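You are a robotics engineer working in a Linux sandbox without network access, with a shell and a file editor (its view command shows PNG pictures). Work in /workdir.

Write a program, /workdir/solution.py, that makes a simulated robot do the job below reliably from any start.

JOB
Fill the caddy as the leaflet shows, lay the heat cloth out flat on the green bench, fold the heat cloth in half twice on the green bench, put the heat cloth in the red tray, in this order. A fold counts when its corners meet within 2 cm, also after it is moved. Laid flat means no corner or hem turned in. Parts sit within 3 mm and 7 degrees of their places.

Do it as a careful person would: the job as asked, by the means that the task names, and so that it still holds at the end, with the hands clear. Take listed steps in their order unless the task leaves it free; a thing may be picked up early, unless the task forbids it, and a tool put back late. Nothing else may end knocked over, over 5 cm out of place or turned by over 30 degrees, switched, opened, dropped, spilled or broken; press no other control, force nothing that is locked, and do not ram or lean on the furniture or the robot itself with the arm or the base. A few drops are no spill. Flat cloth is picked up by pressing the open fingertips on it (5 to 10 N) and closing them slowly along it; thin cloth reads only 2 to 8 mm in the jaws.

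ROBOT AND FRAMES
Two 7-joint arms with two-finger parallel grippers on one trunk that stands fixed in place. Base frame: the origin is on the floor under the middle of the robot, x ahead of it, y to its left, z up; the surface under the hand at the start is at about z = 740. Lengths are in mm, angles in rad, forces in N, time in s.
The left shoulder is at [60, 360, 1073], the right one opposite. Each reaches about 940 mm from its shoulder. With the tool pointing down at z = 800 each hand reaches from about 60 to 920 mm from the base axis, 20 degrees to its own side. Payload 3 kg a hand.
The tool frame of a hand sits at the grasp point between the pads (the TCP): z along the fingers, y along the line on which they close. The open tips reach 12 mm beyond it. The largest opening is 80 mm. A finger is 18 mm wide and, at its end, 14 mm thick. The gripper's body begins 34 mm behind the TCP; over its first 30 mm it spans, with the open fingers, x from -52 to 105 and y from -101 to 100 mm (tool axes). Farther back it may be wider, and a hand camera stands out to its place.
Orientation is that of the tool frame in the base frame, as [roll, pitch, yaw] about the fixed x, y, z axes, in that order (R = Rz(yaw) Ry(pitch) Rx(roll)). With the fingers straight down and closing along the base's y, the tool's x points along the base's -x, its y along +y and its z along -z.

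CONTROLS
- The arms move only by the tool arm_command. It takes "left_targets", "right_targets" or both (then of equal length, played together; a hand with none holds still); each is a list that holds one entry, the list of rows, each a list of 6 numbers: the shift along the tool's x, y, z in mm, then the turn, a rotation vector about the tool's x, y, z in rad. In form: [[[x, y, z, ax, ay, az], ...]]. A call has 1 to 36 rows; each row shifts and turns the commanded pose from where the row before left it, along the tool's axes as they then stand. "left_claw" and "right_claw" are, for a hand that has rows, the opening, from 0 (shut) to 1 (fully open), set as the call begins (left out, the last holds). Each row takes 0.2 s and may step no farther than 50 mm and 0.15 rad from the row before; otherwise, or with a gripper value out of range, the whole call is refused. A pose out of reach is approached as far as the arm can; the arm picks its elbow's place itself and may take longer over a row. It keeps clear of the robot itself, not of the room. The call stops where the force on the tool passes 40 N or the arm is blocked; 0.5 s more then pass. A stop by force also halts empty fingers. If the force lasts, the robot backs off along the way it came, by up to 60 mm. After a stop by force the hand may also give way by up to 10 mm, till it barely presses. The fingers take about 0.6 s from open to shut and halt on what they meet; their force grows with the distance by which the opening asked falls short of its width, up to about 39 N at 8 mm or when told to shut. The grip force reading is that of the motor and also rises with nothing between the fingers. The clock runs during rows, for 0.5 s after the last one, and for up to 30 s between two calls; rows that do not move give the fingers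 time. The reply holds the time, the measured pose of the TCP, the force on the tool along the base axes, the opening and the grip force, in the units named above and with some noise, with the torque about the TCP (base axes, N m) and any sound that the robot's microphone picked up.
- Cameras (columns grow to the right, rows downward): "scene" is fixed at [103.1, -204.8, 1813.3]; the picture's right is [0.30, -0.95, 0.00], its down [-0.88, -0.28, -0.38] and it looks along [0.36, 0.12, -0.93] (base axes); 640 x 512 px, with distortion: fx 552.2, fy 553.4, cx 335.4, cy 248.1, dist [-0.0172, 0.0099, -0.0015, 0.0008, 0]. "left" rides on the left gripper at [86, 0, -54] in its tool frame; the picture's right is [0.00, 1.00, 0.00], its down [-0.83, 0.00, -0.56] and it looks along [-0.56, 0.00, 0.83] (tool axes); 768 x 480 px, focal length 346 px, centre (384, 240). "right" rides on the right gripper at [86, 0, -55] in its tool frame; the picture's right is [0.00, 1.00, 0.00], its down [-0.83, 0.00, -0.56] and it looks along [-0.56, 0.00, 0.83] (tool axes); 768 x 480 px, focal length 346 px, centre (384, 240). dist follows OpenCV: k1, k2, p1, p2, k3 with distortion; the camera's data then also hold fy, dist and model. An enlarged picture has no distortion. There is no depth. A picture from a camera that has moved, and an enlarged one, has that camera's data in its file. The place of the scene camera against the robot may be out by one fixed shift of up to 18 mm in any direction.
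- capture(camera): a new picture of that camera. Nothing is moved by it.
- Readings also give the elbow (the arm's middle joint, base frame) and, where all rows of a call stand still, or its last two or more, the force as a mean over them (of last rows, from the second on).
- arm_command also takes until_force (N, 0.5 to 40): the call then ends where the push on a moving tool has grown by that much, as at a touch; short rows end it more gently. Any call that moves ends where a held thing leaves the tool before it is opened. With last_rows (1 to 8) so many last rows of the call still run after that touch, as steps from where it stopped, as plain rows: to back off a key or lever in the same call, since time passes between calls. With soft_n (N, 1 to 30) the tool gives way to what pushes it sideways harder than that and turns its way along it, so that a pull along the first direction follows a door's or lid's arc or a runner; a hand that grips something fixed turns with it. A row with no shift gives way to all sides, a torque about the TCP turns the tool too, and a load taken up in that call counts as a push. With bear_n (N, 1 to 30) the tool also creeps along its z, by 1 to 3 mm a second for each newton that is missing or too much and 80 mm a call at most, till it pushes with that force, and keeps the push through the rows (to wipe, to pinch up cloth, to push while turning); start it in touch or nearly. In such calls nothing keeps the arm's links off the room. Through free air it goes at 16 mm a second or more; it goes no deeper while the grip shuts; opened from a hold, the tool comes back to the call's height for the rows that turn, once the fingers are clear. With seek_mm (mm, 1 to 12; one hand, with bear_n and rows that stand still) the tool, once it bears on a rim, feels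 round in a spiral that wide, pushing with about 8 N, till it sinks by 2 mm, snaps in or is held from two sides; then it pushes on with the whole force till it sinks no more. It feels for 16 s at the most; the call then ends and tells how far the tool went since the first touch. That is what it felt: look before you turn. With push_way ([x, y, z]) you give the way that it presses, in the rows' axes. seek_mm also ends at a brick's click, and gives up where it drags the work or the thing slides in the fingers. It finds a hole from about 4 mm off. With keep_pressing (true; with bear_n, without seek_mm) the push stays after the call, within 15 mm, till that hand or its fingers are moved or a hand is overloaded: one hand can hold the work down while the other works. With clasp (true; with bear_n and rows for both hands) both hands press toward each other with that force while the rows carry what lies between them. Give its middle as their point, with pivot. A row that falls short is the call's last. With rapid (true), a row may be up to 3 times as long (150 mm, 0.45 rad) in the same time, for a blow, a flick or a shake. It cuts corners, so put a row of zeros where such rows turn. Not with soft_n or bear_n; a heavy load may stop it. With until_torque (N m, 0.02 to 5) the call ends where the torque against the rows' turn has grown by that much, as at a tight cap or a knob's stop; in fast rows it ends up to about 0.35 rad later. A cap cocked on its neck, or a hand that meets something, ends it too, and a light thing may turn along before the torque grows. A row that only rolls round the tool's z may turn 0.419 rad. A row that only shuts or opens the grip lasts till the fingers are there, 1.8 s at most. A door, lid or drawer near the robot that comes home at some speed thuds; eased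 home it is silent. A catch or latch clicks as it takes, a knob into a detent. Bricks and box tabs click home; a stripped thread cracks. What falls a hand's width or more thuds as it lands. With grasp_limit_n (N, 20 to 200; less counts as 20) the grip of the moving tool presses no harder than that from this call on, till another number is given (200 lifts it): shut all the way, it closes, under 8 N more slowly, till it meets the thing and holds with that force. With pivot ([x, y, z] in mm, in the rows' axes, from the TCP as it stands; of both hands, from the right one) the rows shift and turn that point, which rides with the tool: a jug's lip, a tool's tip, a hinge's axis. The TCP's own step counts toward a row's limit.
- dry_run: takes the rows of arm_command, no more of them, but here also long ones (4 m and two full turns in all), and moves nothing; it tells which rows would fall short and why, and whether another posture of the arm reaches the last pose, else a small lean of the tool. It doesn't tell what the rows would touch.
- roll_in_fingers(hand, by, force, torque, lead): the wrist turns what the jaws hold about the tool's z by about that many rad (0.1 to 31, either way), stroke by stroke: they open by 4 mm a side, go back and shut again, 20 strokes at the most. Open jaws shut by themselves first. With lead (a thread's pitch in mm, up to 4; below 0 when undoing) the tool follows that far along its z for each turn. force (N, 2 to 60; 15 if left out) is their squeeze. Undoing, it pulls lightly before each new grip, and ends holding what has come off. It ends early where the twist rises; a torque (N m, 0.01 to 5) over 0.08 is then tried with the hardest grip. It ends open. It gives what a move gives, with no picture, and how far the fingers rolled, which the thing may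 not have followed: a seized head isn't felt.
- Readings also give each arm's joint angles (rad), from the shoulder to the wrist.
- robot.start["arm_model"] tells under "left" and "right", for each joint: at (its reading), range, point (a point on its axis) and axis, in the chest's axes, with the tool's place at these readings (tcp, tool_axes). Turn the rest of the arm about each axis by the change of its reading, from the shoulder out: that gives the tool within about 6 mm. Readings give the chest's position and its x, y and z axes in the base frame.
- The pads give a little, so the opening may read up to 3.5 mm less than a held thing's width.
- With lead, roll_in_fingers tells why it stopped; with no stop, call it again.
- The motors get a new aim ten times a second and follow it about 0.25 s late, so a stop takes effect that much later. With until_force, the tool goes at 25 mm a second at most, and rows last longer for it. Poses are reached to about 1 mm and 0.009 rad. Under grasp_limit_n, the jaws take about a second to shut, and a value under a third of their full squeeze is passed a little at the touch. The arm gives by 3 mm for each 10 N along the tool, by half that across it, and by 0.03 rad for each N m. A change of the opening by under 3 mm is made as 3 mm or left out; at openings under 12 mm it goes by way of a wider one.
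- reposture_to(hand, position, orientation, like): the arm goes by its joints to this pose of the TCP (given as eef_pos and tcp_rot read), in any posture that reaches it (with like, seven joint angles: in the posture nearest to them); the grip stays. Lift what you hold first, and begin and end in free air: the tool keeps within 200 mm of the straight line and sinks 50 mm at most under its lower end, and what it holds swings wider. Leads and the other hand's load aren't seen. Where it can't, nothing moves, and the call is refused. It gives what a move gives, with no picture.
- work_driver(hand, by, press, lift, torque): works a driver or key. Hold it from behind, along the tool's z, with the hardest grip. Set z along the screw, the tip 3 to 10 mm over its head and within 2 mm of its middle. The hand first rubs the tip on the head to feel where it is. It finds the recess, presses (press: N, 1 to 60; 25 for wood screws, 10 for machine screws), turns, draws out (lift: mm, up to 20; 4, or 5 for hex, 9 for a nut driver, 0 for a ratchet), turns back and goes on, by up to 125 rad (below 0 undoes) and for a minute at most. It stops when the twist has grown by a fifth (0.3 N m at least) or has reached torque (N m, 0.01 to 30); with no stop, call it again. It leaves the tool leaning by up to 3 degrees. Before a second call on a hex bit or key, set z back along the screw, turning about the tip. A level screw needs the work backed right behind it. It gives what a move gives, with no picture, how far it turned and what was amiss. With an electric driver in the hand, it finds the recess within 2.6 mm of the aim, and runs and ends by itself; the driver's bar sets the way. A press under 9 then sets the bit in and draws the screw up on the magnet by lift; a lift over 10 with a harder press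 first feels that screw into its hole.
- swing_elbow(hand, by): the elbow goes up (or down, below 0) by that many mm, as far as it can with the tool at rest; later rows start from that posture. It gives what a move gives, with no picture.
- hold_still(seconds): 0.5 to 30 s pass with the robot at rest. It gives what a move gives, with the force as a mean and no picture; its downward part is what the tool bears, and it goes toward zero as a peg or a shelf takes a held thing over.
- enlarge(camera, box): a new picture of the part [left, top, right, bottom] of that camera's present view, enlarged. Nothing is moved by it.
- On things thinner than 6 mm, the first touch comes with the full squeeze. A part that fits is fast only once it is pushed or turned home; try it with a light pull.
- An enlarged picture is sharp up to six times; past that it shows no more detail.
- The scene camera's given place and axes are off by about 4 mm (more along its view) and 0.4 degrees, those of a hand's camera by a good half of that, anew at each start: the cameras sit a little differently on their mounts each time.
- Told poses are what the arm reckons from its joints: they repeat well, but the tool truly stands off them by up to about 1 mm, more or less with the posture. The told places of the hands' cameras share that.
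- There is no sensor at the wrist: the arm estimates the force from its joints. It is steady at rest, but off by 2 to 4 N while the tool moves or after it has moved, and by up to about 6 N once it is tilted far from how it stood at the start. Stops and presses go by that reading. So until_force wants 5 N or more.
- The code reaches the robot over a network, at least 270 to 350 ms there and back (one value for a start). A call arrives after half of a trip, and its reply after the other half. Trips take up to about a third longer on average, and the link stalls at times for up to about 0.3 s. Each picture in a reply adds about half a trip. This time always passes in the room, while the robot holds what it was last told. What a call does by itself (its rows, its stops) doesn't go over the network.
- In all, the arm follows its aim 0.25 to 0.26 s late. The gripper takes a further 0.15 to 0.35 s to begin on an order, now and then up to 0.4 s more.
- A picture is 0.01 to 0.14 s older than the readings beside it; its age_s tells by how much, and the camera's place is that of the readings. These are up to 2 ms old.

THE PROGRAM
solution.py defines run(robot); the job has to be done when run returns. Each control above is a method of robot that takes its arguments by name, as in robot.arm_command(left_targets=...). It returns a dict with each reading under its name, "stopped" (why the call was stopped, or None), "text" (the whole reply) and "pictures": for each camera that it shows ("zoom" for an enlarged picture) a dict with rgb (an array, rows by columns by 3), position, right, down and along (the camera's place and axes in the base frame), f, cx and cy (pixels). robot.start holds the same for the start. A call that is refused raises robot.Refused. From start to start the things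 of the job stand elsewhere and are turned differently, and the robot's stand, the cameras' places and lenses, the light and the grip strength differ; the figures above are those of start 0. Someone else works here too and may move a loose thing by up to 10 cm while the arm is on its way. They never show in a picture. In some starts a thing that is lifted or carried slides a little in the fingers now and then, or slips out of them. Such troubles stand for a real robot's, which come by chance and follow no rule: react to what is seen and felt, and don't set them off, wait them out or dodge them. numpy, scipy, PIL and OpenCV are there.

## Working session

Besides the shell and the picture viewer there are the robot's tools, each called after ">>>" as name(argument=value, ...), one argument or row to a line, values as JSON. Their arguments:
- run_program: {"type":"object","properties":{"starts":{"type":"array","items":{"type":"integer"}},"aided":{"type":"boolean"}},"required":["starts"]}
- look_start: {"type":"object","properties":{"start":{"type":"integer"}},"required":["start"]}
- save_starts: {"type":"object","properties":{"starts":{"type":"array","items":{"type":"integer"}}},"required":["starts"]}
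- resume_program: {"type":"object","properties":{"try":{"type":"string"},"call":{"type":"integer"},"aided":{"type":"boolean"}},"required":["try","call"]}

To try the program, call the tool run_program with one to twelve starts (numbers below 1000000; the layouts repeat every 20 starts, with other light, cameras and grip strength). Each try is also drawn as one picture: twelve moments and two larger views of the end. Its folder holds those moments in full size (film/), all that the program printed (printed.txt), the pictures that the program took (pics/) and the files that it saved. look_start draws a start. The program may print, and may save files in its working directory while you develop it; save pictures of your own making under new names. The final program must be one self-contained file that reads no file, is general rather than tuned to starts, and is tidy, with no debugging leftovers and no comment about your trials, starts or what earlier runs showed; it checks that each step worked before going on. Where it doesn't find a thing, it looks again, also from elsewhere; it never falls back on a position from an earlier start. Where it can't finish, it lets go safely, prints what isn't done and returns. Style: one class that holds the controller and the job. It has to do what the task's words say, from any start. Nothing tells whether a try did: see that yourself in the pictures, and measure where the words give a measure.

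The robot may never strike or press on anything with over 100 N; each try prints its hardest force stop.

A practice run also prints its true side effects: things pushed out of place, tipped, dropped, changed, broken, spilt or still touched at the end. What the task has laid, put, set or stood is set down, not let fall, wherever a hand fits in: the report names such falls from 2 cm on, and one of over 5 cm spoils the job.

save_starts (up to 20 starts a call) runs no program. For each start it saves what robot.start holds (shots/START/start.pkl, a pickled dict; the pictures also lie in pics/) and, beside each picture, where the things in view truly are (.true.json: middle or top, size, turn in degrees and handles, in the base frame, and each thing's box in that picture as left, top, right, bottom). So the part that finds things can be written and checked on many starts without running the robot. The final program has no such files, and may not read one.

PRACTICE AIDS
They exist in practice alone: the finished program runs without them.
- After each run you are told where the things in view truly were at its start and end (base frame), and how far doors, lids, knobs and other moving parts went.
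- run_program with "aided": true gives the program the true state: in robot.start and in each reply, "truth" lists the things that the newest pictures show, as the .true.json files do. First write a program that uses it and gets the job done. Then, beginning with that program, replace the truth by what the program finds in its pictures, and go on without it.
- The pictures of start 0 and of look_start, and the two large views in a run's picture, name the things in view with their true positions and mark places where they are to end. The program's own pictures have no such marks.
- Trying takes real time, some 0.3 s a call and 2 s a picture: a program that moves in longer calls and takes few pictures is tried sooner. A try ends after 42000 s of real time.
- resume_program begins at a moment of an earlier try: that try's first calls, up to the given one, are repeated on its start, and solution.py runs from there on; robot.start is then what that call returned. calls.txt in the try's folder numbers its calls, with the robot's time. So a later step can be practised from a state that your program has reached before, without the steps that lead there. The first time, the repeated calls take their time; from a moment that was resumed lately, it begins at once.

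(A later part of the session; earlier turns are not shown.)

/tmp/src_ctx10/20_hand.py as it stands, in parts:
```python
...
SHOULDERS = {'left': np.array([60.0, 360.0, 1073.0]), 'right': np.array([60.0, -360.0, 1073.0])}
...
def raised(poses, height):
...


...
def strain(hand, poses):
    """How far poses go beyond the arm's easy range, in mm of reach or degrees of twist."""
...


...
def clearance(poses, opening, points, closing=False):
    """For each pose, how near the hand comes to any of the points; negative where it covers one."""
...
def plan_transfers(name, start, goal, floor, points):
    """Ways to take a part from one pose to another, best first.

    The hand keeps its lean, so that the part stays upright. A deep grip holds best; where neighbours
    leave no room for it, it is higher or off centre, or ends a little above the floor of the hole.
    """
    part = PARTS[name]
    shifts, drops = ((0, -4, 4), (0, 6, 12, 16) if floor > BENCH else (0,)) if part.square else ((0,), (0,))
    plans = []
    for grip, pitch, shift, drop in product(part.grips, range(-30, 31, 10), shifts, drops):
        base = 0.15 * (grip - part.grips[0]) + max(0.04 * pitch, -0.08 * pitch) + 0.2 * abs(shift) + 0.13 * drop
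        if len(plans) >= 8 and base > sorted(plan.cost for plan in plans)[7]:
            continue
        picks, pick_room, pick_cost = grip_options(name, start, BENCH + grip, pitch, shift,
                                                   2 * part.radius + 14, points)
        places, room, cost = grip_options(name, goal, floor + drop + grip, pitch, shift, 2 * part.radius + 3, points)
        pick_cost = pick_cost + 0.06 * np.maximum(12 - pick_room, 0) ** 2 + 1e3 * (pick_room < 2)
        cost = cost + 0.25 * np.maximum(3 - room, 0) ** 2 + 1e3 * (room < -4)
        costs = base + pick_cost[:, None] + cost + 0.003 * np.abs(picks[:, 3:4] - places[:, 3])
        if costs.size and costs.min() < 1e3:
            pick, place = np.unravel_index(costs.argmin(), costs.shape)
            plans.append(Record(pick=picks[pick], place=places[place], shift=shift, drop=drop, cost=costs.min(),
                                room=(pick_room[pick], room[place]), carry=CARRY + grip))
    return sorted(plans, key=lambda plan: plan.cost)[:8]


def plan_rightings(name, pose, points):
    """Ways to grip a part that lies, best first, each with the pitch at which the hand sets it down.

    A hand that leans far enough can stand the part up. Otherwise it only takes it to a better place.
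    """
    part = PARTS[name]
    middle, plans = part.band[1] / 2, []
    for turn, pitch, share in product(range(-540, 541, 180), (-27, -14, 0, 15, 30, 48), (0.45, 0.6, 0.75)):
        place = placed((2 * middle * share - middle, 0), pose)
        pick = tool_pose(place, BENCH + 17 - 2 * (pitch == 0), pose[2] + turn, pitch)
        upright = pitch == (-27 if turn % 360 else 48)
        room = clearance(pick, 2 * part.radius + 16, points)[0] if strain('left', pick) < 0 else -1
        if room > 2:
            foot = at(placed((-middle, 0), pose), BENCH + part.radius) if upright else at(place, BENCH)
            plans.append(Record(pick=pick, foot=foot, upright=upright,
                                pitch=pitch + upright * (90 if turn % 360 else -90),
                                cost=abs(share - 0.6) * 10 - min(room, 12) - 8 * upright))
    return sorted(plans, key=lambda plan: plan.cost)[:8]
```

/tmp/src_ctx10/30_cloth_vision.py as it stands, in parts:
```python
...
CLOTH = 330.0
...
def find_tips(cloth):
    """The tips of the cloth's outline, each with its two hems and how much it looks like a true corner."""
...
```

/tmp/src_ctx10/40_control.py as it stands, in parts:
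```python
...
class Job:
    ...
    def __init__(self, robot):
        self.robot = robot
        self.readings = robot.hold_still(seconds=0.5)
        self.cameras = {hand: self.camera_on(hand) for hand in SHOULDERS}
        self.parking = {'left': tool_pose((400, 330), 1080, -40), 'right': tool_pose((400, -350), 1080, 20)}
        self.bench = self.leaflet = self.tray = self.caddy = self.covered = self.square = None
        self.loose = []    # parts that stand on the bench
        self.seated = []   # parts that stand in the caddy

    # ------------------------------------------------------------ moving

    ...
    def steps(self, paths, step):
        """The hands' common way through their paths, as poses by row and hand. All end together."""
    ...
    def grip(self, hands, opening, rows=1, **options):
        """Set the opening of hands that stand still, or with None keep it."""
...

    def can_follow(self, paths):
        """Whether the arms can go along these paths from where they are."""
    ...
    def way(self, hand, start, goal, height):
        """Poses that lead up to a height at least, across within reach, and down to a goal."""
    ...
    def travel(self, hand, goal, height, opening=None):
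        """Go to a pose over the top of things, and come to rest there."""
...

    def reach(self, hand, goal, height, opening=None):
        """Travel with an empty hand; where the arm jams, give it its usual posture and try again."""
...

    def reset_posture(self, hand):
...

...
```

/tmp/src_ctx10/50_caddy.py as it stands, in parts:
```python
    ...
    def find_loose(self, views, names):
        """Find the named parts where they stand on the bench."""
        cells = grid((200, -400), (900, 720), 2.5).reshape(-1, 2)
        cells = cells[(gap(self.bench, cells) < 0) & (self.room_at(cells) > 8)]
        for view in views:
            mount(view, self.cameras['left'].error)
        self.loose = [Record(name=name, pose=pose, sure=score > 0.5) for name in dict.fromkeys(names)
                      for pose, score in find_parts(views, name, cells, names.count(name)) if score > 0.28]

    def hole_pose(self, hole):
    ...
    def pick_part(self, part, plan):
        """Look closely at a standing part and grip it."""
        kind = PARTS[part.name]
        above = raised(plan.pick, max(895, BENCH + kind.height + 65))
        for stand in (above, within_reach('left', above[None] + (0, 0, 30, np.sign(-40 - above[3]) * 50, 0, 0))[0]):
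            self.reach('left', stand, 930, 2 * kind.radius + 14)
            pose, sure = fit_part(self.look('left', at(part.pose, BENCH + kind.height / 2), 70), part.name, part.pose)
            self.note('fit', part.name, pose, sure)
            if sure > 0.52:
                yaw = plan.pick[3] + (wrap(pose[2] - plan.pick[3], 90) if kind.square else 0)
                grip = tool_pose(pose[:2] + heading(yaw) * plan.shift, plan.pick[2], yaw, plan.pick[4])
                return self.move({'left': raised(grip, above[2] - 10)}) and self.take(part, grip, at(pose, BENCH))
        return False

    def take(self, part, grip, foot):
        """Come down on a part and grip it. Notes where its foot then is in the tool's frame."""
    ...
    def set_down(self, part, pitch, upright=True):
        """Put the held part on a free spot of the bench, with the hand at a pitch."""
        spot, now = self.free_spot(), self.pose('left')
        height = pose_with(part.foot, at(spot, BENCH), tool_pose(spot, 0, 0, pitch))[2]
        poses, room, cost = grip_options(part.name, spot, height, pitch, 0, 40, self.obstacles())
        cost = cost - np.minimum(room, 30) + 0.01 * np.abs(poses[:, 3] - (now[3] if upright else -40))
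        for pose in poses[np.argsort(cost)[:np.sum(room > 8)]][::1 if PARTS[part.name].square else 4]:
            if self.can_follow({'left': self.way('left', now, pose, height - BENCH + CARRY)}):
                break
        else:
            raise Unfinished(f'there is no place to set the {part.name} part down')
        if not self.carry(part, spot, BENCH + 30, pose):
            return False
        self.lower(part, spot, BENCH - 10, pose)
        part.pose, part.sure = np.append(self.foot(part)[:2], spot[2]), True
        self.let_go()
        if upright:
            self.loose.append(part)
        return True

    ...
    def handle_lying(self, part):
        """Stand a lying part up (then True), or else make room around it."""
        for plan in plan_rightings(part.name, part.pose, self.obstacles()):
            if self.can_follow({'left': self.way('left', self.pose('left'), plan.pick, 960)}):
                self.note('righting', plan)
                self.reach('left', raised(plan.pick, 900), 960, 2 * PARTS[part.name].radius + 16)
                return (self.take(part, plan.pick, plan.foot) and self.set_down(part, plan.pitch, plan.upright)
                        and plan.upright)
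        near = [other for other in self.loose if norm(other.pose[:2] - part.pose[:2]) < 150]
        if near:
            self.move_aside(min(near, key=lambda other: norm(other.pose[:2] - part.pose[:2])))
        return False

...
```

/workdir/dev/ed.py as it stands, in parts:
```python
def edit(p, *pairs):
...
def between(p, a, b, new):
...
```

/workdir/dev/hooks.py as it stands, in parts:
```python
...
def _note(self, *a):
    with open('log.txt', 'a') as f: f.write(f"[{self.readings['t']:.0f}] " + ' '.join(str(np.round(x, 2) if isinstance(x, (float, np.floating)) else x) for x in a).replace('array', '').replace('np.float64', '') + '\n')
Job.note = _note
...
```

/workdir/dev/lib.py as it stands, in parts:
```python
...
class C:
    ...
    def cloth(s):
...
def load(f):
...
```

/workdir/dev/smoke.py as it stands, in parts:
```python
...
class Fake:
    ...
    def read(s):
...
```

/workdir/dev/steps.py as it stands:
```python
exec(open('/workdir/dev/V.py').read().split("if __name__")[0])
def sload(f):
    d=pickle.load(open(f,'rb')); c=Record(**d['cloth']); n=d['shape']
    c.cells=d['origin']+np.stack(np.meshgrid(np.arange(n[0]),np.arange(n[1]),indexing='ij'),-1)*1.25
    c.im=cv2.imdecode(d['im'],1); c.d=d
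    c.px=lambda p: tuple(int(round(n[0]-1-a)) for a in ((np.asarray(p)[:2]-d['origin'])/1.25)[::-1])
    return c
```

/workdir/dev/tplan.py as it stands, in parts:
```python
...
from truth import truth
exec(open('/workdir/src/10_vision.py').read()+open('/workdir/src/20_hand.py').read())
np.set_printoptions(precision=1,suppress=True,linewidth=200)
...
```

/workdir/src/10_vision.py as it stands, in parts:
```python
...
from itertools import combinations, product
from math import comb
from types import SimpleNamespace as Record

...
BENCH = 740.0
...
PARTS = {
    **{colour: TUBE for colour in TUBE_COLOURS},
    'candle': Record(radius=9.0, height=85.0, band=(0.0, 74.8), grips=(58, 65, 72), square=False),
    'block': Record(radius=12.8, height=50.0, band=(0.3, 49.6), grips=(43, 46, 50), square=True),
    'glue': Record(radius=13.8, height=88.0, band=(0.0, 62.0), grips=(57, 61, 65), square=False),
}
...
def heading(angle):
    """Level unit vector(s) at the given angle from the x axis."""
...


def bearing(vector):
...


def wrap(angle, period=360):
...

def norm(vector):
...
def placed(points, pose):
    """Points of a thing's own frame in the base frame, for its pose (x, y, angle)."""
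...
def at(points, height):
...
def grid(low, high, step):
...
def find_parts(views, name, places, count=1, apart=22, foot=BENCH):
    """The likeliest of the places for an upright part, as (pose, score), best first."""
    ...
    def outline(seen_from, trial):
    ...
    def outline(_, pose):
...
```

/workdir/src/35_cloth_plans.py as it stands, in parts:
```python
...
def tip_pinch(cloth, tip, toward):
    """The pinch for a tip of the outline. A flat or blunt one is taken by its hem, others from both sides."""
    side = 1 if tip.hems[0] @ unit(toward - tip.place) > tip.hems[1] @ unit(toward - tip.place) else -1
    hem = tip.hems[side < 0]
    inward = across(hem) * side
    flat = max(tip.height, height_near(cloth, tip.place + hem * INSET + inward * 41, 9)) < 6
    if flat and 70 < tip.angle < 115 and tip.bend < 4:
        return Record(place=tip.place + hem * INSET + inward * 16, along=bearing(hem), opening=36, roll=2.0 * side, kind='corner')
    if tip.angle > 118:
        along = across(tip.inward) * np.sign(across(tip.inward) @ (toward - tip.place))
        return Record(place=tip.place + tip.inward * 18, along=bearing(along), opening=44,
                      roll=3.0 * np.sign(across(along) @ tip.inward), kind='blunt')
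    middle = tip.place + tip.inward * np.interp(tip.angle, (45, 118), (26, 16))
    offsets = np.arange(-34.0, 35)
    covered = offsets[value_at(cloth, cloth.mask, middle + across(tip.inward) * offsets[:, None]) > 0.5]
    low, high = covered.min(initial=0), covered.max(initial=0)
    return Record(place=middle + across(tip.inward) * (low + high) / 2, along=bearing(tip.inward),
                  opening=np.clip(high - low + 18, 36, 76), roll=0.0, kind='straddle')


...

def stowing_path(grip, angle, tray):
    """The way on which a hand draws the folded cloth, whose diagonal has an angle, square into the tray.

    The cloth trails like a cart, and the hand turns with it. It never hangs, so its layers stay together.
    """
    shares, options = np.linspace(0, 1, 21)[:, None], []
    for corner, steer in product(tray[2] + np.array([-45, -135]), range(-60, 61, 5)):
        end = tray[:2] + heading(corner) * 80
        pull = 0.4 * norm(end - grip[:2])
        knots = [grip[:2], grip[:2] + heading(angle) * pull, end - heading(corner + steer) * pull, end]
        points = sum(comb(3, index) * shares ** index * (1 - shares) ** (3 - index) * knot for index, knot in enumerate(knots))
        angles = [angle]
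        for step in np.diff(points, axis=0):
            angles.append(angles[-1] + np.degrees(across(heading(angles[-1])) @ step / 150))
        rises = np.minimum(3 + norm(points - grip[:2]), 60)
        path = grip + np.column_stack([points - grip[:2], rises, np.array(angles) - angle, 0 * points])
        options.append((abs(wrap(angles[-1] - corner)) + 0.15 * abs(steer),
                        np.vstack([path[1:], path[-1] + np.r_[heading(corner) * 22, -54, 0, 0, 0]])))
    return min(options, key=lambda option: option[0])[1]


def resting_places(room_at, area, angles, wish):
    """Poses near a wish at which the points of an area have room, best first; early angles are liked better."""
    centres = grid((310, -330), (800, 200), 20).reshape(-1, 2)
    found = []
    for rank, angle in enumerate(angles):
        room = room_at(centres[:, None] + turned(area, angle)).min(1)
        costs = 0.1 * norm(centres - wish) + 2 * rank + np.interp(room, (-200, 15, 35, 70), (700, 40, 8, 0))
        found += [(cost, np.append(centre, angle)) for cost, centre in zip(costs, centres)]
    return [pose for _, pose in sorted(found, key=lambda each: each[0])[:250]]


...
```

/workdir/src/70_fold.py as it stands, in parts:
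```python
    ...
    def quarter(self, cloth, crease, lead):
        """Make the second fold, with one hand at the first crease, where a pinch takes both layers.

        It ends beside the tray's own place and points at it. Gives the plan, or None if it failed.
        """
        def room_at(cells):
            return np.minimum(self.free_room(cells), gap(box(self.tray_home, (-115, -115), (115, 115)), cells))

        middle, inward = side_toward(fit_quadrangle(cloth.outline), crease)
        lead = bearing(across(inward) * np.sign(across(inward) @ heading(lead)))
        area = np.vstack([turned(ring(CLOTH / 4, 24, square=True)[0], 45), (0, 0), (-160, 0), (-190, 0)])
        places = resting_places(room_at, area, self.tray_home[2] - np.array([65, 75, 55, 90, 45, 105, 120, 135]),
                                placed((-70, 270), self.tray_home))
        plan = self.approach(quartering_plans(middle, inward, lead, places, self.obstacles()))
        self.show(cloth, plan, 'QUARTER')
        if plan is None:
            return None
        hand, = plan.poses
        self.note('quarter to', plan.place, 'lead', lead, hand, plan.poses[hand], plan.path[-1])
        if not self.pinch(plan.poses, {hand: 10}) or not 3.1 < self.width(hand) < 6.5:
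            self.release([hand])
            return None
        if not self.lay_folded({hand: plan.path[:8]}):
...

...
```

```bash
cd /workdir && cat dev/run_drop.py; for s in 118 119 121; do echo == $s; grep -n "lying\|righting\|move (\|UNFIN\|reset" runs/043_start$s/log.txt | cut -c1-330 | head -9; done; sed -n 32,45p src/10_vision.py; grep -n "def find_lying" -A48 src/10_vision.py
```

```text
def run(robot):
    job = Job(Spy(robot)); rng = np.random.default_rng(len(os.getcwd()) + int(os.getcwd().split('start')[-1]))
    views = job.survey(); job.calibrate_camera(); job.find_loose(views, list(TUBE_COLOURS) + ['candle', 'candle', 'block', 'glue'])
    for name in ('red', 'black', 'green', 'blue', 'candle', 'block', 'glue'):
        part = [p for p in job.loose if p.name == name][0]
        plan = job.plan_transfer(part, part.pose, BENCH)
        if plan and job.pick_part(part, plan):
            job.move({'left': job.pose('left') + (0, 0, 45, 0, 0, 0)}, step=20)
            job.move({'left': job.pose('left') + (0, 0, 0, 0, rng.choice([-1, 1]) * 12, 0)})
            job.grip(['left'], 50, rows=3); job.move({'left': raised(job.pose('left'), 930)})
    job.note('dropped', job.nv); views = job.survey(); T = {}
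    for n in range(job.nv - 5, job.nv + 1):
        for t in pickle.load(open(f'views/{n:03d}.pkl', 'rb'))['truth']:
            if t['name'].split()[-1] in ('tube', 'candle', 'block', 'bottle'): T[t['name'], tuple(np.round(t['centre'], -1))] = t
    for t in T.values():
        job.note(t)
        if t['tilt'] > 20 and t['centre'][2] > 700:
            c = np.array(t['centre']); yaw = bearing(c - SHOULDERS['left'])
            pose = tool_pose(c, 1080, yaw, 34); pose[:3] -= orientation(pose).apply(job.cameras['left'].offset)
            job.travel('left', within_reach('left', pose[None])[0], 1000, 80); job.look('left', c, 110); job.note('closeup', job.nv, t['name'])
== 118
26:[292] move (['stopped in row 4 (left hand): the held thing left the tool; the commanded pose is now the measured one'], [('left', ([ 352.,  153.,  876., -100.,   10.,    0.]), ([ 507.,  174.,  947., -102.,   10.,   -0.]))])
27:[321] lying glue [310.56 148.85   4.8 ] 0.58
28:[321] righting namespace(pick=([ 304.38,  148.33,  757.  , -175.2 ,   48.  ,    0.  ]), foot=([341.45, 151.45, 753.8 ]), upright=True, pitch=-42, cost=-20.0)
29:[330] move (['left hand out of reach, approached as far as the arm can: row 23 (row 23: joint 4 at its end (1 is at the shoulder); short by 9.0 mm and 0.0 rad)'], [('left', ([ 307.,  142.,  927., -176.,   48.,   -0.]), ([ 304.,  148.,  900., -175.,   48.,    0.]))])
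30:[331] move (['left hand out of reach, approached as far as the arm can: row 1 (row 1: joint 4 at its end (1 is at the shoulder); short by 31.0 mm and 0.0 rad)'], [('left', ([ 309.,  140.,  936., -176.,   48.,   -1.]), ([ 307.,  142., 1090., -176.,   48.,   -0.]))])
31:[335] reset_posture 
32:[342] move (['left hand out of reach, approached as far as the arm can: row 32 (row 32: joint 4 at its end (1 is at the shoulder); short by 11.0 mm and 0.0 rad)'], [('left', ([ 307.,  142.,  926., -176.,   48.,   -0.]), ([ 304.,  148.,  900., -175.,   48.,    0.]))])
33:[342] UNFINISHED the left hand cannot get to [304. 148. 900.]
== 119
26:[265] move (['stopped in row 4 (left hand): the held thing left the tool; the commanded pose is now the measured one'], [('left', ([ 777.,  179.,  876., -130.,   10.,   -0.]), ([620., 476., 947.,  36.,  10.,   0.]))])
27:[295] lying glue [738.68 193.16 156.97] 0.75
28:[295] righting namespace(pick=([ 732.97,  195.59,  757.  , -203.03,   48.  ,    0.  ]), foot=([767.21, 181.03, 753.8 ]), upright=True, pitch=-42, cost=-20.0)
29:[306] move (['the left forearm leant on something, up to 43 N', 'hardest press of base, trunk or arm so far: 39 N', 'stopped in row 8 (left hand): the arm was blocked (forearm on something outside); the commanded pose is now the measured one'], [('left', ([ 737.,  196.,  787., -204.,   49.,   -1.]), ([ 733.,  196.,  757., -20
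30:[308] move (['the left forearm leant on something, up to 40 N', 'hardest press of base, trunk or arm so far: 39 N', 'stopped in row 1 (left hand): the arm was blocked (forearm on something outside); the commanded pose is now the measured one'], [('left', ([ 742.,  201.,  794., -204.,   50.,   -2.]), ([ 685.,  207., 1006.,  -1
31:[315] reset_posture 
32:[318] lying glue [738.55 192.82 157.07] 0.75
33:[318] righting namespace(pick=([ 732.84,  195.24,  757.  , -202.93,   48.  ,    0.  ]), foot=([767.11, 180.75, 753.8 ]), upright=True, pitch=-42, cost=-20.0)
34:[330] move (['the left forearm leant on something, up to 31 N', 'hardest press of base, trunk or arm so far: 39 N', 'stopped in row 8 (left hand): the arm was blocked (forearm on something outside); the commanded pose is now the measured one'], [('left', ([ 740.,  195.,  777., -203.,   49.,   -1.]), ([ 733.,  195.,  757., -20
== 121
28:[259] move (['heard: thud', 'stopped in row 11 (left hand): the held thing left the tool; the commanded pose is now the measured one'], [('left', ([471., 297., 947., -50., -10.,  -0.]), ([546., 508., 947., -51., -10.,  -0.]))])
45:[509] UNFINISHED the glue part could not be put in the caddy
# Per kind of part: the band of heights that shows its colour, and the heights to grip it at.
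TUBE = Record(radius=11.1, height=114.0, band=(101.5, 113.2), grips=(90, 100, 108), square=False)
PARTS = {
    **{colour: TUBE for colour in TUBE_COLOURS},
    'candle': Record(radius=9.0, height=85.0, band=(0.0, 74.8), grips=(58, 65, 72), square=False),
    'block': Record(radius=12.8, height=50.0, band=(0.3, 49.6), grips=(43, 46, 50), square=True),
    'glue': Record(radius=13.8, height=88.0, band=(0.0, 62.0), grips=(57, 61, 65), square=False),
}

# Ranges of log(red/green), log(blue/green) and log(green), each relative to the bench's own.
COLOURS = {
    'red': ((0.7, 9), (-0.17, 0.5), (-9, 9)),
    'black': ((0.02, 0.4), (0.05, 0.48), (-9, -0.15)),
    'blue': ((-0.5, 0.15), (0.48, 9), (-9, 9)),
432:def find_lying(views, name, cells, allowed=True):
433-    """The pose of the middle of a part that lies on the bench, and how well it fits there."""
434-    part = PARTS[name]
435-    half = np.array([part.band[1] / 2, part.radius])
436-    points = at(cells, BENCH + part.radius)
437-    colour, seen = blend(views, name, points)
438-    mean = sum(sample(v, v.tints - v.cast, points) * sample(v, v.free, points)[..., None] for v in views)
439-    levels = np.uint8(np.clip(128 + mean / np.maximum(seen, 0.5)[..., None] * (100, 100, 30), 0, 255))
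440-    around = cv2.medianBlur(levels, 2 * int(45 / (cells[1, 0, 0] - cells[0, 0, 0])) + 1)
441-    stands_out = np.clip(norm(levels - np.float32(around)) / 10 - 0.6, 0, 1)
442-
443-    def pattern(local):
444-        outside = (np.abs(local) - half).max(-1)
445-        band = (outside < -1) & (local[..., 0] > part.band[0] - half[0])
446-        return 1.0 * (outside < -1), -1.0 * ((outside > 2) & (outside < 9)), 1.0 * band
447-
448-    def outline(_, pose):
449-        rim, normals = ring(half, 48, square=True)
450-        return at(placed(rim, pose), BENCH + part.radius), turned(normals, pose[2])
451-
452-    pose, score = match_pattern(cells, [stands_out, stands_out, colour * allowed], pattern, range(0, 360, 6))
453-    return fit_outline(views, outline, pose, (4, 3, 2))[0], score
454-
455-
456-def top_forward(view, name, pose):
457-    """The pose of a lying part, turned so that it points from its foot to its cap, wick or nozzle."""
458-    part = PARTS[name]
459-
460-    def top_likeness(trial):
461-        patch = grid((-24, -15), (14, 15.1), 0.5) + (part.band[1] / 2, 0)
462-        colours = sample(view, np.log(view.rgb + 10), at(placed(patch, trial), BENCH + part.radius))
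463-        if part is TUBE:  # the cap ends in a step of colour
464-            profile = colours[:, 14:47].mean(1)
465-            return norm(profile[20:38] - profile[14:32]).max()
466-        profile, side = colours[53:61].mean(0), 7 if name == 'candle' else 22
467-        return max(min(norm(profile[i] - profile[i - side]), norm(profile[i] - profile[i + side]))
468-                   for i in range(26, 35))
469-
470-    return max((pose, pose + (0, 0, 180)), key=top_likeness)
471-
472-
473-def find_leaflet(views, bench):
474-    """The middle of the leaflet's front foot, with the direction in which it leans back."""
475-    def weights(points):
476-        depth, side = points[..., 0], np.abs(points[..., 1])
477-        foot, before = (depth > 0) & (depth < 12), (depth < 0) & (depth > -14)
478-        return 1.0 * (foot & (side < 205)) - (before & (side < 225)) - 2 * (foot & (side > 215))
479-    cells = grid((450, -450), (1000, 800), 4)
480-    return match_colour(views, 'paper', [BENCH + 3], weights, cells, range(-40, 41, 2), bench)
```

```bash
cd /workdir && sed -n 27,45p runs/043_start121/log.txt | cut -c1-150; ls runs/043_start121/views | wc -l; python - <<'E'
exec(open('/workdir/dev/steps.py').read())
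import glob
for f in sorted(glob.glob('runs/043_start121/views/*.pkl'))[26:44]:
    d=pickle.load(open(f,'rb')); print(f[-7:],round(d['t']),d['pose'].round(), end=' | ')
E
cat dev/V.py
```

```text
[252] fit glue [426.01 173.71  -0.  ] 0.57
[259] move (['heard: thud', 'stopped in row 11 (left hand): the held thing left the tool; the commanded pose is now the measured one'], [('left', ([47
[288] fit glue [454.47 186.69  -0.  ] 0.22
[292] fit glue [452.48 186.4    0.  ] 0.19
[319] fit glue [448.77 179.5    0.  ] 0.22
[323] fit glue [451.19 185.85   0.  ] 0.19
[350] fit glue [438.7  173.98   0.  ] 0.23
[354] fit glue [451.68 154.65   0.  ] 0.15
[382] fit glue [454.19 187.48  -0.  ] 0.26
[385] fit glue [451.05 180.31   0.  ] 0.17
[413] fit glue [442.57 180.05  -0.  ] 0.18
[416] fit glue [451.13 186.13   0.  ] 0.17
[444] fit glue [439.   174.12   0.  ] 0.23
[448] fit glue [452.19 155.82  -0.  ] 0.12
[475] fit glue [454.1  186.85   0.  ] 0.28
[478] fit glue [451.58 186.38   0.  ] 0.2
[506] fit glue [453.99 186.44  -0.  ] 0.22
[509] fit glue [451.75 186.81  -0.  ] 0.18
[509] UNFINISHED the glue part could not be put in the caddy
89
027.pkl 267 [ 488.  251. 1136.    0.   34.    0.] | 028.pkl 270 [ 489.  521. 1136.   -0.   34.    0.] | 029.pkl 273 [ 638.  542. 1154.   -0.   15.   -0.] | 030.pkl 276 [ 639.  300. 1154.    0.   15.    0.] | 031.pkl 279 [ 637.   62. 1154.   -0.   15.    0.] | 032.pkl 288 [450. 182. 895. -50. -10.   0.] | 033.pkl 292 [450. 182. 925.  -0. -10.   0.] | 034.pkl 295 [ 469.   22. 1137.    0.   34.   -0.] | 035.pkl 298 [ 470.  291. 1137.    0.   34.    0.] | 036.pkl 302 [ 468.  561. 1135.   -0.   34.   -0.] | 037.pkl 305 [ 619.  581. 1155.    0.   15.    0.] | 038.pkl 308 [ 617.  341. 1155.    0.   15.    0.] | 039.pkl 311 [ 617.  102. 1154.    0.   15.   -0.]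 | 040.pkl 319 [451. 186. 895. -50. -10.   0.] | 041.pkl 323 [450. 184. 925.  -0. -10.  -0.] | 042.pkl 326 [ 508.  -59. 1137.    0.   34.    0.] | 043.pkl 330 [ 509.  212. 1136.   -0.   34.    0.] | 044.pkl 333 [ 509.  481. 1136.   -0.   34.   -0.] | import sys,glob,pickle,time,os
sys.path.insert(0,'/workdir/dev')
for _f in sorted(glob.glob('/workdir/src/[123]*.py')): exec(open(_f).read())
np.set_printoptions(precision=2,suppress=True,linewidth=200)
def rundir(r): return sorted(glob.glob(f'/workdir/runs/{r}'))[-1] if glob.glob(f'/workdir/runs/{r}') else sorted(glob.glob(f'/workdir/runs/{r}*'))[-1]
def vload(r,n):
    d=pickle.load(open(f'{rundir(r)}/views/{n:03d}.pkl','rb')); p,A=d['told']
    v=make_view(dict(rgb=cv2.imdecode(d['png'],1),position=p,right=A[:,0],down=A[:,1],along=A[:,2],f=d['focal'],cx=d['centre'][0]+.5,cy=d['centre'][1]+.5),(d['pose'][:3],orientation(d['pose'])),d['width'])
    v.cast=d['cast']; mount(v,d['err']); v.d=d; v.n=n; return v
def nviews(r): return len(glob.glob(f'{rundir(r)}/views/*.pkl'))
def sheet(ims,cols,W,name='/workdir/v/m.png'):
    ims=[cv2.resize(np.clip(i,0,255).astype(np.uint8),(W,int(i.shape[0]*W/i.shape[1])),interpolation=cv2.INTER_AREA) for i in ims]; H=max(i.shape[0] for i in ims)
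    M=np.zeros((H*((len(ims)+cols-1)//cols),W*cols,3),np.uint8)
    for k,i in enumerate(ims): M[k//cols*H:k//cols*H+i.shape[0],k%cols*W:(k%cols+1)*W]=i if i.ndim==3 else i[...,None]
    cv2.imwrite(name,M[:,:,::-1])
def dots(im,px,col=(255,255,0),r=1):
    for p in np.reshape(px,(-1,2)): cv2.circle(im,(int(round(p[0])),int(round(p[1]))),r,col,-1)
    return im
def caption(im,t,s=0.9):
    im=np.ascontiguousarray(np.clip(im,0,255).astype(np.uint8)); cv2.putText(im,str(t),(5,int(28*s)),0,s,(255,255,0),2); return im
if __name__=='__main__':
    r=sys.argv[1]; ns=eval(f'list(range(1,{nviews(r)}+1))[{sys.argv[2]}]') if ':' in sys.argv[2] else [int(a) for a in sys.argv[2:]]
    V=[vload(r,n) for n in ns]; sheet([caption(v.rgb,f"{v.n} t{v.d['t']:.0f}") for v in V],int(os.environ.get('C',3)),int(os.environ.get('W',480)))
```

```bash
cd /workdir && python - <<'E'
import sys; sys.path.insert(0,'dev')
exec(open('dev/ed.py').read())
between('src/35_cloth_plans.py','def stowing_path','def resting_places','''def stowing_path(grip, angle, tray):
    """The way on which a hand draws the folded cloth, whose diagonal has an angle, square into the tray.

    The cloth trails like a cart, and the hand turns with it. It never hangs, so its layers stay together.
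    """
    knots = np.repeat(grip[:2] + grid((-240, -240), (241, 241), 20).reshape(-1, 2), 4, 0)
    corners = tray[2] + np.resize([-135, -45, 45, 135], len(knots))
    shares = np.linspace(0, 1, 21)[:, None, None]
    points = (1 - shares) ** 2 * grip[:2] + 2 * shares * (1 - shares) * knots + shares ** 2 * (tray[:2] + heading(corners) * 80)
    steps, turns, skews = np.diff(points, axis=0), [0 * corners], []
    for step in steps:
        skews.append(wrap(bearing(step.T) - angle - turns[-1]))
        turns.append(turns[-1] + np.degrees(np.sin(np.radians(skews[-1])) * norm(step) / 150))
    rises = np.minimum(3 + norm(points - grip[:2]), 60)
    paths = grip + np.dstack([points - grip[:2], rises, turns, 0 * points])
    costs = (np.abs(wrap(angle + turns[-1] - corners)) + 0.15 * np.abs(skews).max(0) + 0.02 * norm(steps).sum(0)
             + np.maximum(strain('right', paths.reshape(-1, 6)), 0).reshape(rises.shape).max(0))
    path = paths[1:, costs.argmin()]
    return np.vstack([path, path[-1] + np.r_[heading(corners[costs.argmin()]) * 22, -54, 0, 0, 0]])


''')
edit('src/10_vision.py',("from math import comb\n",""))
edit('src/70_fold.py',("np.array([65, 75, 55, 90, 45, 105, 120, 135]),\n                                placed((-70, 270), self.tray_home))","np.array([75, 60, 90, 45, 105, 30, 120]),\n                                placed((80, 285), self.tray_home))"))
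E
python dev/smoke.py $(ls -d runs/043*/state.pkl | cut -d/ -f2) 2>&1 | sed 's/np.float64//g; s/array//g; s/  */ /g; s/sq.*q ((/ /' | cut -c1-220; C=6 python dev/S.py '043_start120' 260
```

```text
2050 solution.py
start113 [ 440. -388. -2.]  [ 550., -130., -77.]), (-45.0), ('r', ([ 24., -22.]), (148.0))) True [ 365. -458. 88.] 5.6
start113 [ 440. -388. -2.]  [ 550., -130., -77.]), (45.0), ('r', ([ 26., -22.]), (58.0))) True [ 365. -458. -2.] 5.6
start114 [ 539. -376. 0.]  [610., -70., -75.]), (-45.0), ('r', ([178., 22.]), (-30.0))) True [ 467. -448. 90.] 4.2
start114 [ 539. -376. 0.]  [610., -90., -60.]), (45.0), ('r', ([ 2., -22.]), (75.0))) True [ 467. -448. 0.] 4.2
start115 [ 434. -333. 0.]  [510., -50., -75.]), (-45.0), ('r', ([178., -22.]), (150.0))) True [ 362. -405. 90.] 5.8
start115 [ 434. -333. 0.]  [510., -50., -75.]), (45.0), ('r', ([182., -22.]), (60.0))) True [ 362. -405. 1.] 5.9
start116 [ 539. -378. 0.]  [610., -90., -75.]), (-45.0), ('r', ([183., 22.]), (-30.0))) True [ 467. -450. 90.] 4.2
start116 [ 539. -378. 0.]  [610., -90., -60.]), (45.0), ('r', ([ 7., -22.]), (75.0))) True [ 467. -450. 1.] 4.3
start117 [ 542. -383. 0.]  [ 710., -110., -75.]), (-45.0), ('r', ([-2., 22.]), (-30.0))) True [ 470. -455. 91.] 5.4
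start117 [ 542. -383. 0.]  [ 630., -130., -45.]), (45.0), ('r', ([ 2., -22.]), (90.0))) True [ 470. -455. -0.] 6.0
start120 [ 440. -410. 2.]  [ 510., -110., -73.]), (-45.0), ('r', ([ 8., 22.]), (-28.0))) True [ 370. -485. 92.] 3.3
start120 [ 440. -410. 2.]  [510., -70., -73.]), (45.0), ('r', ([192., -22.]), (62.0))) True [ 370. -485. 2.] 3.4
start122 [ 593. -335. 0.]  [670., -50., -75.]), (-45.0), ('r', ([178., 22.]), (-30.0))) True [ 521. -407. 90.] 3.0
start122 [ 593. -335. 0.]  [590., 10., -75.]), (45.0), ('l', ([ 2., -22.]), (60.0))) True [ 521. -407. 1.] 3.2
start123 [ 443. -333. 0.]  [530., -50., -75.]), (-45.0), ('r', ([178., -22.]), (150.0))) True [ 371. -405. 90.] 3.1
start123 [ 443. -333. 0.]  [530., -50., -45.]), (45.0), ('r', ([182., -22.]), (90.0))) True [ 371. -405. 0.] 3.3
start125 [ 542. -378. 2.]  [ 590., -110., -43.]), (45.0), ('r', ([-10., -22.]), (92.0))) True [ 472. -453. 2.] 6.3
start125 [ 542. -378. 2.]  [ 590., -110., -43.]), (-45.0), ('r', ([170., 22.]), (2.0))) True [ 472. -453. 93.] 6.3
```

View /workdir/v/m.png

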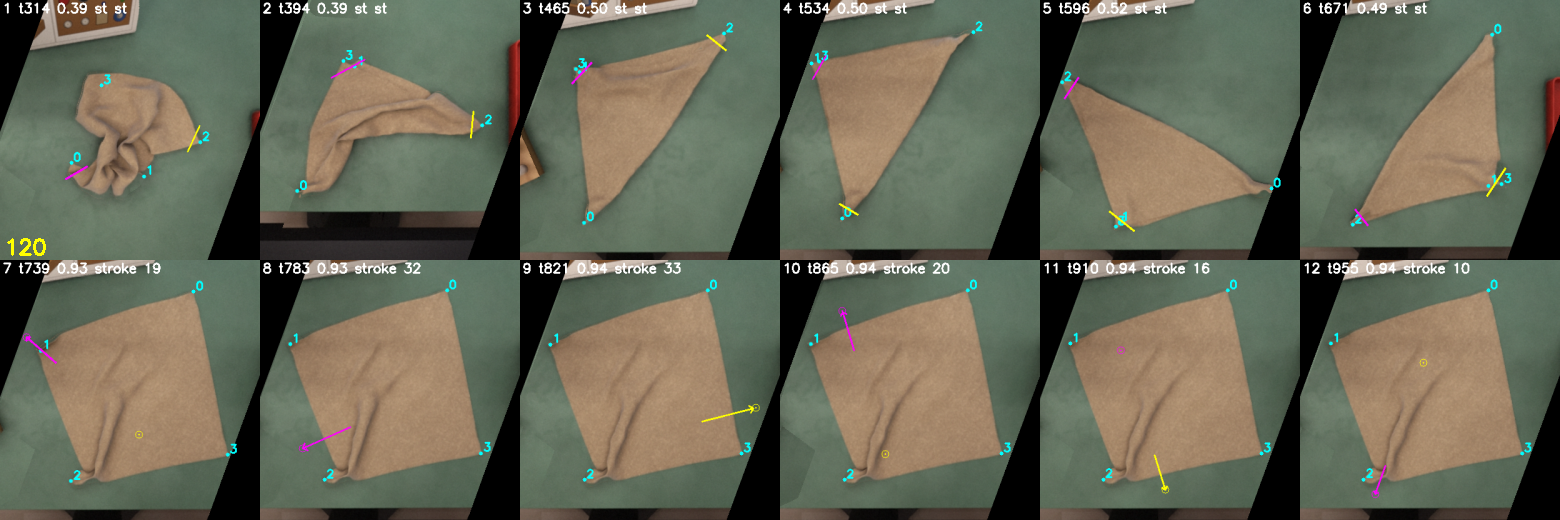

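```bash
cd /workdir && python - <<'E'
import sys; sys.path.insert(0,'dev')
exec(open('dev/ed.py').read())
edit('src/35_cloth_plans.py',('''    """The pinch for a tip of the outline. A flat or blunt one is taken by its hem, others from both sides."""''',
'''    """The pinch for a tip of the outline. A flat or blunt one is taken by its hem, others from both sides.

    Where the cloth lies doubled along a diagonal, only the upper one of the two corners is taken.
    """'''),
("""    if flat and 70 < tip.angle < 115 and tip.bend < 4:
""","""    triangle = cv2.minEnclosingTriangle(np.float32(cloth.outline[:, None]))[0] / CLOTH ** 2
    if cloth.share > max(0.42, 0.85 * triangle) and 68 < tip.angle < 125:
        return Record(place=tip.place + hem * 24 + inward * 40, along=bearing(hem), opening=40, roll=0.0, kind='upper')
    if flat and 70 < tip.angle < 115 and tip.bend < 4:
"""))
between('src/20_hand.py','def plan_rightings','    return sorted(plans, key=lambda plan: plan.cost)[:8]\n\n' if False else '    middle, plans = part.band','''def plan_rightings(name, pose, points):
    """Ways to grip a part that lies, best first, each with the pitch at which the hand sets it down.

    A hand that leans far enough can stand the part up; the arm does that best with a lean to its side.
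    Otherwise it only takes the part to a better place.
    """
    part = PARTS[name]
''')
edit('src/20_hand.py',("""        upright = pitch == (-27 if turn % 360 else 48)
        room = clearance(pick, 2 * part.radius + 16, points)[0] if strain('left', pick) < 0 else -1
        if room > 2:
""","""        upright = pitch == (-27 if turn % 360 else 48)
        askew = abs(pick[3] - bearing(place - SHOULDERS['left'][:2]) + 60)
        if strain('left', raised([pick] * 2, (pick[2], 960))).max() > 0 or (abs(pitch) > 20 and askew > 80):
            continue
        room = clearance(pick, 2 * part.radius + 16, points)[0]
        if room > 2:
"""),("cost=abs(share - 0.6) * 10 - min(room, 12) - 8 * upright))","cost=abs(share - 0.6) * 10 + 0.02 * askew - min(room, 12) - 8 * upright))"))
edit('src/50_caddy.py',
("""        self.loose = [Record(name=name, pose=pose, sure=score > 0.5) for name in dict.fromkeys(names)
                      for pose, score in find_parts(views, name, cells, names.count(name)) if score > 0.28]
""","""        self.loose = [Record(name=name, pose=pose, sure=score > 0.5 and not self.failed_at(pose))
                      for name in dict.fromkeys(names)
                      for pose, score in find_parts(views, name, cells, names.count(name)) if score > 0.28]

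    def failed_at(self, pose):
        \"\"\"Whether a close look or a grip has already failed at about this place or tool pose.\"\"\"
        return any(len(other) == len(pose) and norm((other - pose)[[0, 1, *range(3, len(pose))]]) < 30 for other in self.failures)
"""),
("""at(pose, BENCH))
        return False
""","""at(pose, BENCH))
        self.failures.append(part.pose)
        return False
"""),
("""        cost = cost - np.minimum(room, 30) + 0.01 * np.abs(poses[:, 3] - (now[3] if upright else -40))
""","""        cost = cost - np.minimum(room, 30) + 0.05 * np.abs(poses[:, 3] - bearing(spot[:2] - SHOULDERS['left'][:2]) + 75)
"""),
("""            if self.can_follow({'left': self.way('left', self.pose('left'), plan.pick, 960)}):
                self.note('righting', plan)
                self.reach('left', raised(plan.pick, 900), 960, 2 * PARTS[part.name].radius + 16)
                return (self.take(part, plan.pick, plan.foot) and self.set_down(part, plan.pitch, plan.upright)
                        and plan.upright)
""","""            if not self.failed_at(plan.pick) and self.can_follow({'left': self.way('left', self.pose('left'), plan.pick, 960)}):
                self.note('righting', plan)
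                if (self.travel('left', raised(plan.pick, 900), 960, 2 * PARTS[part.name].radius + 16)
                        and self.take(part, plan.pick, plan.foot)):
                    return self.set_down(part, plan.pitch, plan.upright) and plan.upright
                self.failures.append(plan.pick)
                self.reset_posture('left')
                return False
"""))
edit('src/40_control.py',("""        self.seated = []   # parts that stand in the caddy
""","""        self.seated = []   # parts that stand in the caddy
        self.failures = []  # poses of parts, and of the tool, at which a part could not be taken
"""))
E
grep -n "def plan_rightings" -A26 src/20_hand.py; python - <<'E'
exec(open('/workdir/dev/steps.py').read())
for f in sorted(glob.glob('runs/043*/steps/*.pkl')):
    c=sload(f); t=cv2.minEnclosingTriangle(np.float32(c.outline[:,None]))[0]/330**2
    if c.share>0.4 and c.share/t>0.78: print(f[14:], round(c.share,2), round(c.share/t,2), [round(x.angle) for x in find_tips(c)])
E
```

```text
143:def plan_rightings(name, pose, points):
144-    """Ways to grip a part that lies, best first, each with the pitch at which the hand sets it down.
145-
146-    A hand that leans far enough can stand the part up; the arm does that best with a lean to its side.
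147-    Otherwise it only takes the part to a better place.
148-    """
149-    part = PARTS[name]
150-    middle, plans = part.band[1] / 2, []
151-    for turn, pitch, share in product(range(-540, 541, 180), (-27, -14, 0, 15, 30, 48), (0.45, 0.6, 0.75)):
152-        place = placed((2 * middle * share - middle, 0), pose)
153-        pick = tool_pose(place, BENCH + 17 - 2 * (pitch == 0), pose[2] + turn, pitch)
154-        upright = pitch == (-27 if turn % 360 else 48)
155-        askew = abs(pick[3] - bearing(place - SHOULDERS['left'][:2]) + 60)
156-        if strain('left', raised([pick] * 2, (pick[2], 960))).max() > 0 or (abs(pitch) > 20 and askew > 80):
157-            continue
158-        room = clearance(pick, 2 * part.radius + 16, points)[0]
159-        if room > 2:
160-            foot = at(placed((-middle, 0), pose), BENCH + part.radius) if upright else at(place, BENCH)
161-            plans.append(Record(pick=pick, foot=foot, upright=upright,
162-                                pitch=pitch + upright * (90 if turn % 360 else -90),
163-                                cost=abs(share - 0.6) * 10 + 0.02 * askew - min(room, 12) - 8 * upright))
164-    return sorted(plans, key=lambda plan: plan.cost)[:8]
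120/steps/03.pkl 0.5 0.88 [72, 107, 49]
120/steps/04.pkl 0.5 0.93 [35, 90, 49]
120/steps/05.pkl 0.52 0.89 [69, 80, 86]
120/steps/06.pkl 0.49 0.86 [97, 77, 49]
```

```bash
cd /workdir && python - <<'E'
import sys; sys.path.insert(0,'dev')
exec(open('dev/ed.py').read())
edit('src/35_cloth_plans.py',("cloth.share > max(0.42, 0.85 * triangle) and 68 < tip.angle < 125:","cloth.share > max(0.42, 0.84 * triangle) and norm(tip.place - cloth.centre) < 195:"))
edit('src/20_hand.py',("(-27, -14, 0, 15, 30, 48), (0.45, 0.6, 0.75))","(-27, -14, 0, 15, 30, 50), (0.45, 0.6, 0.75))"),
("upright = pitch == (-27 if turn % 360 else 48)","upright = pitch == (-27 if turn % 360 else 50) and 2 * middle * share > 36"),
("cost=abs(share - 0.6) * 10 + 0.02","cost=0.1 * abs(2 * middle * share - 65) + 0.02"))
E
./build.sh run_all; python dev/smoke.py 043_start116 | cut -c1-100; ./build.sh run_all
```

```text
2070 solution.py
2070 solution.py
start116 [ 539. -378.    0.] sq [ 540. -120.    5.] 41.0 half (array([470., -70., 183.]), 93) q (arr
start116 [ 539. -378.    0.] sq [ 540. -120.    5.] 41.0 half (array([ 490., -110.,  187.]), 277) q 
2070 solution.py
```

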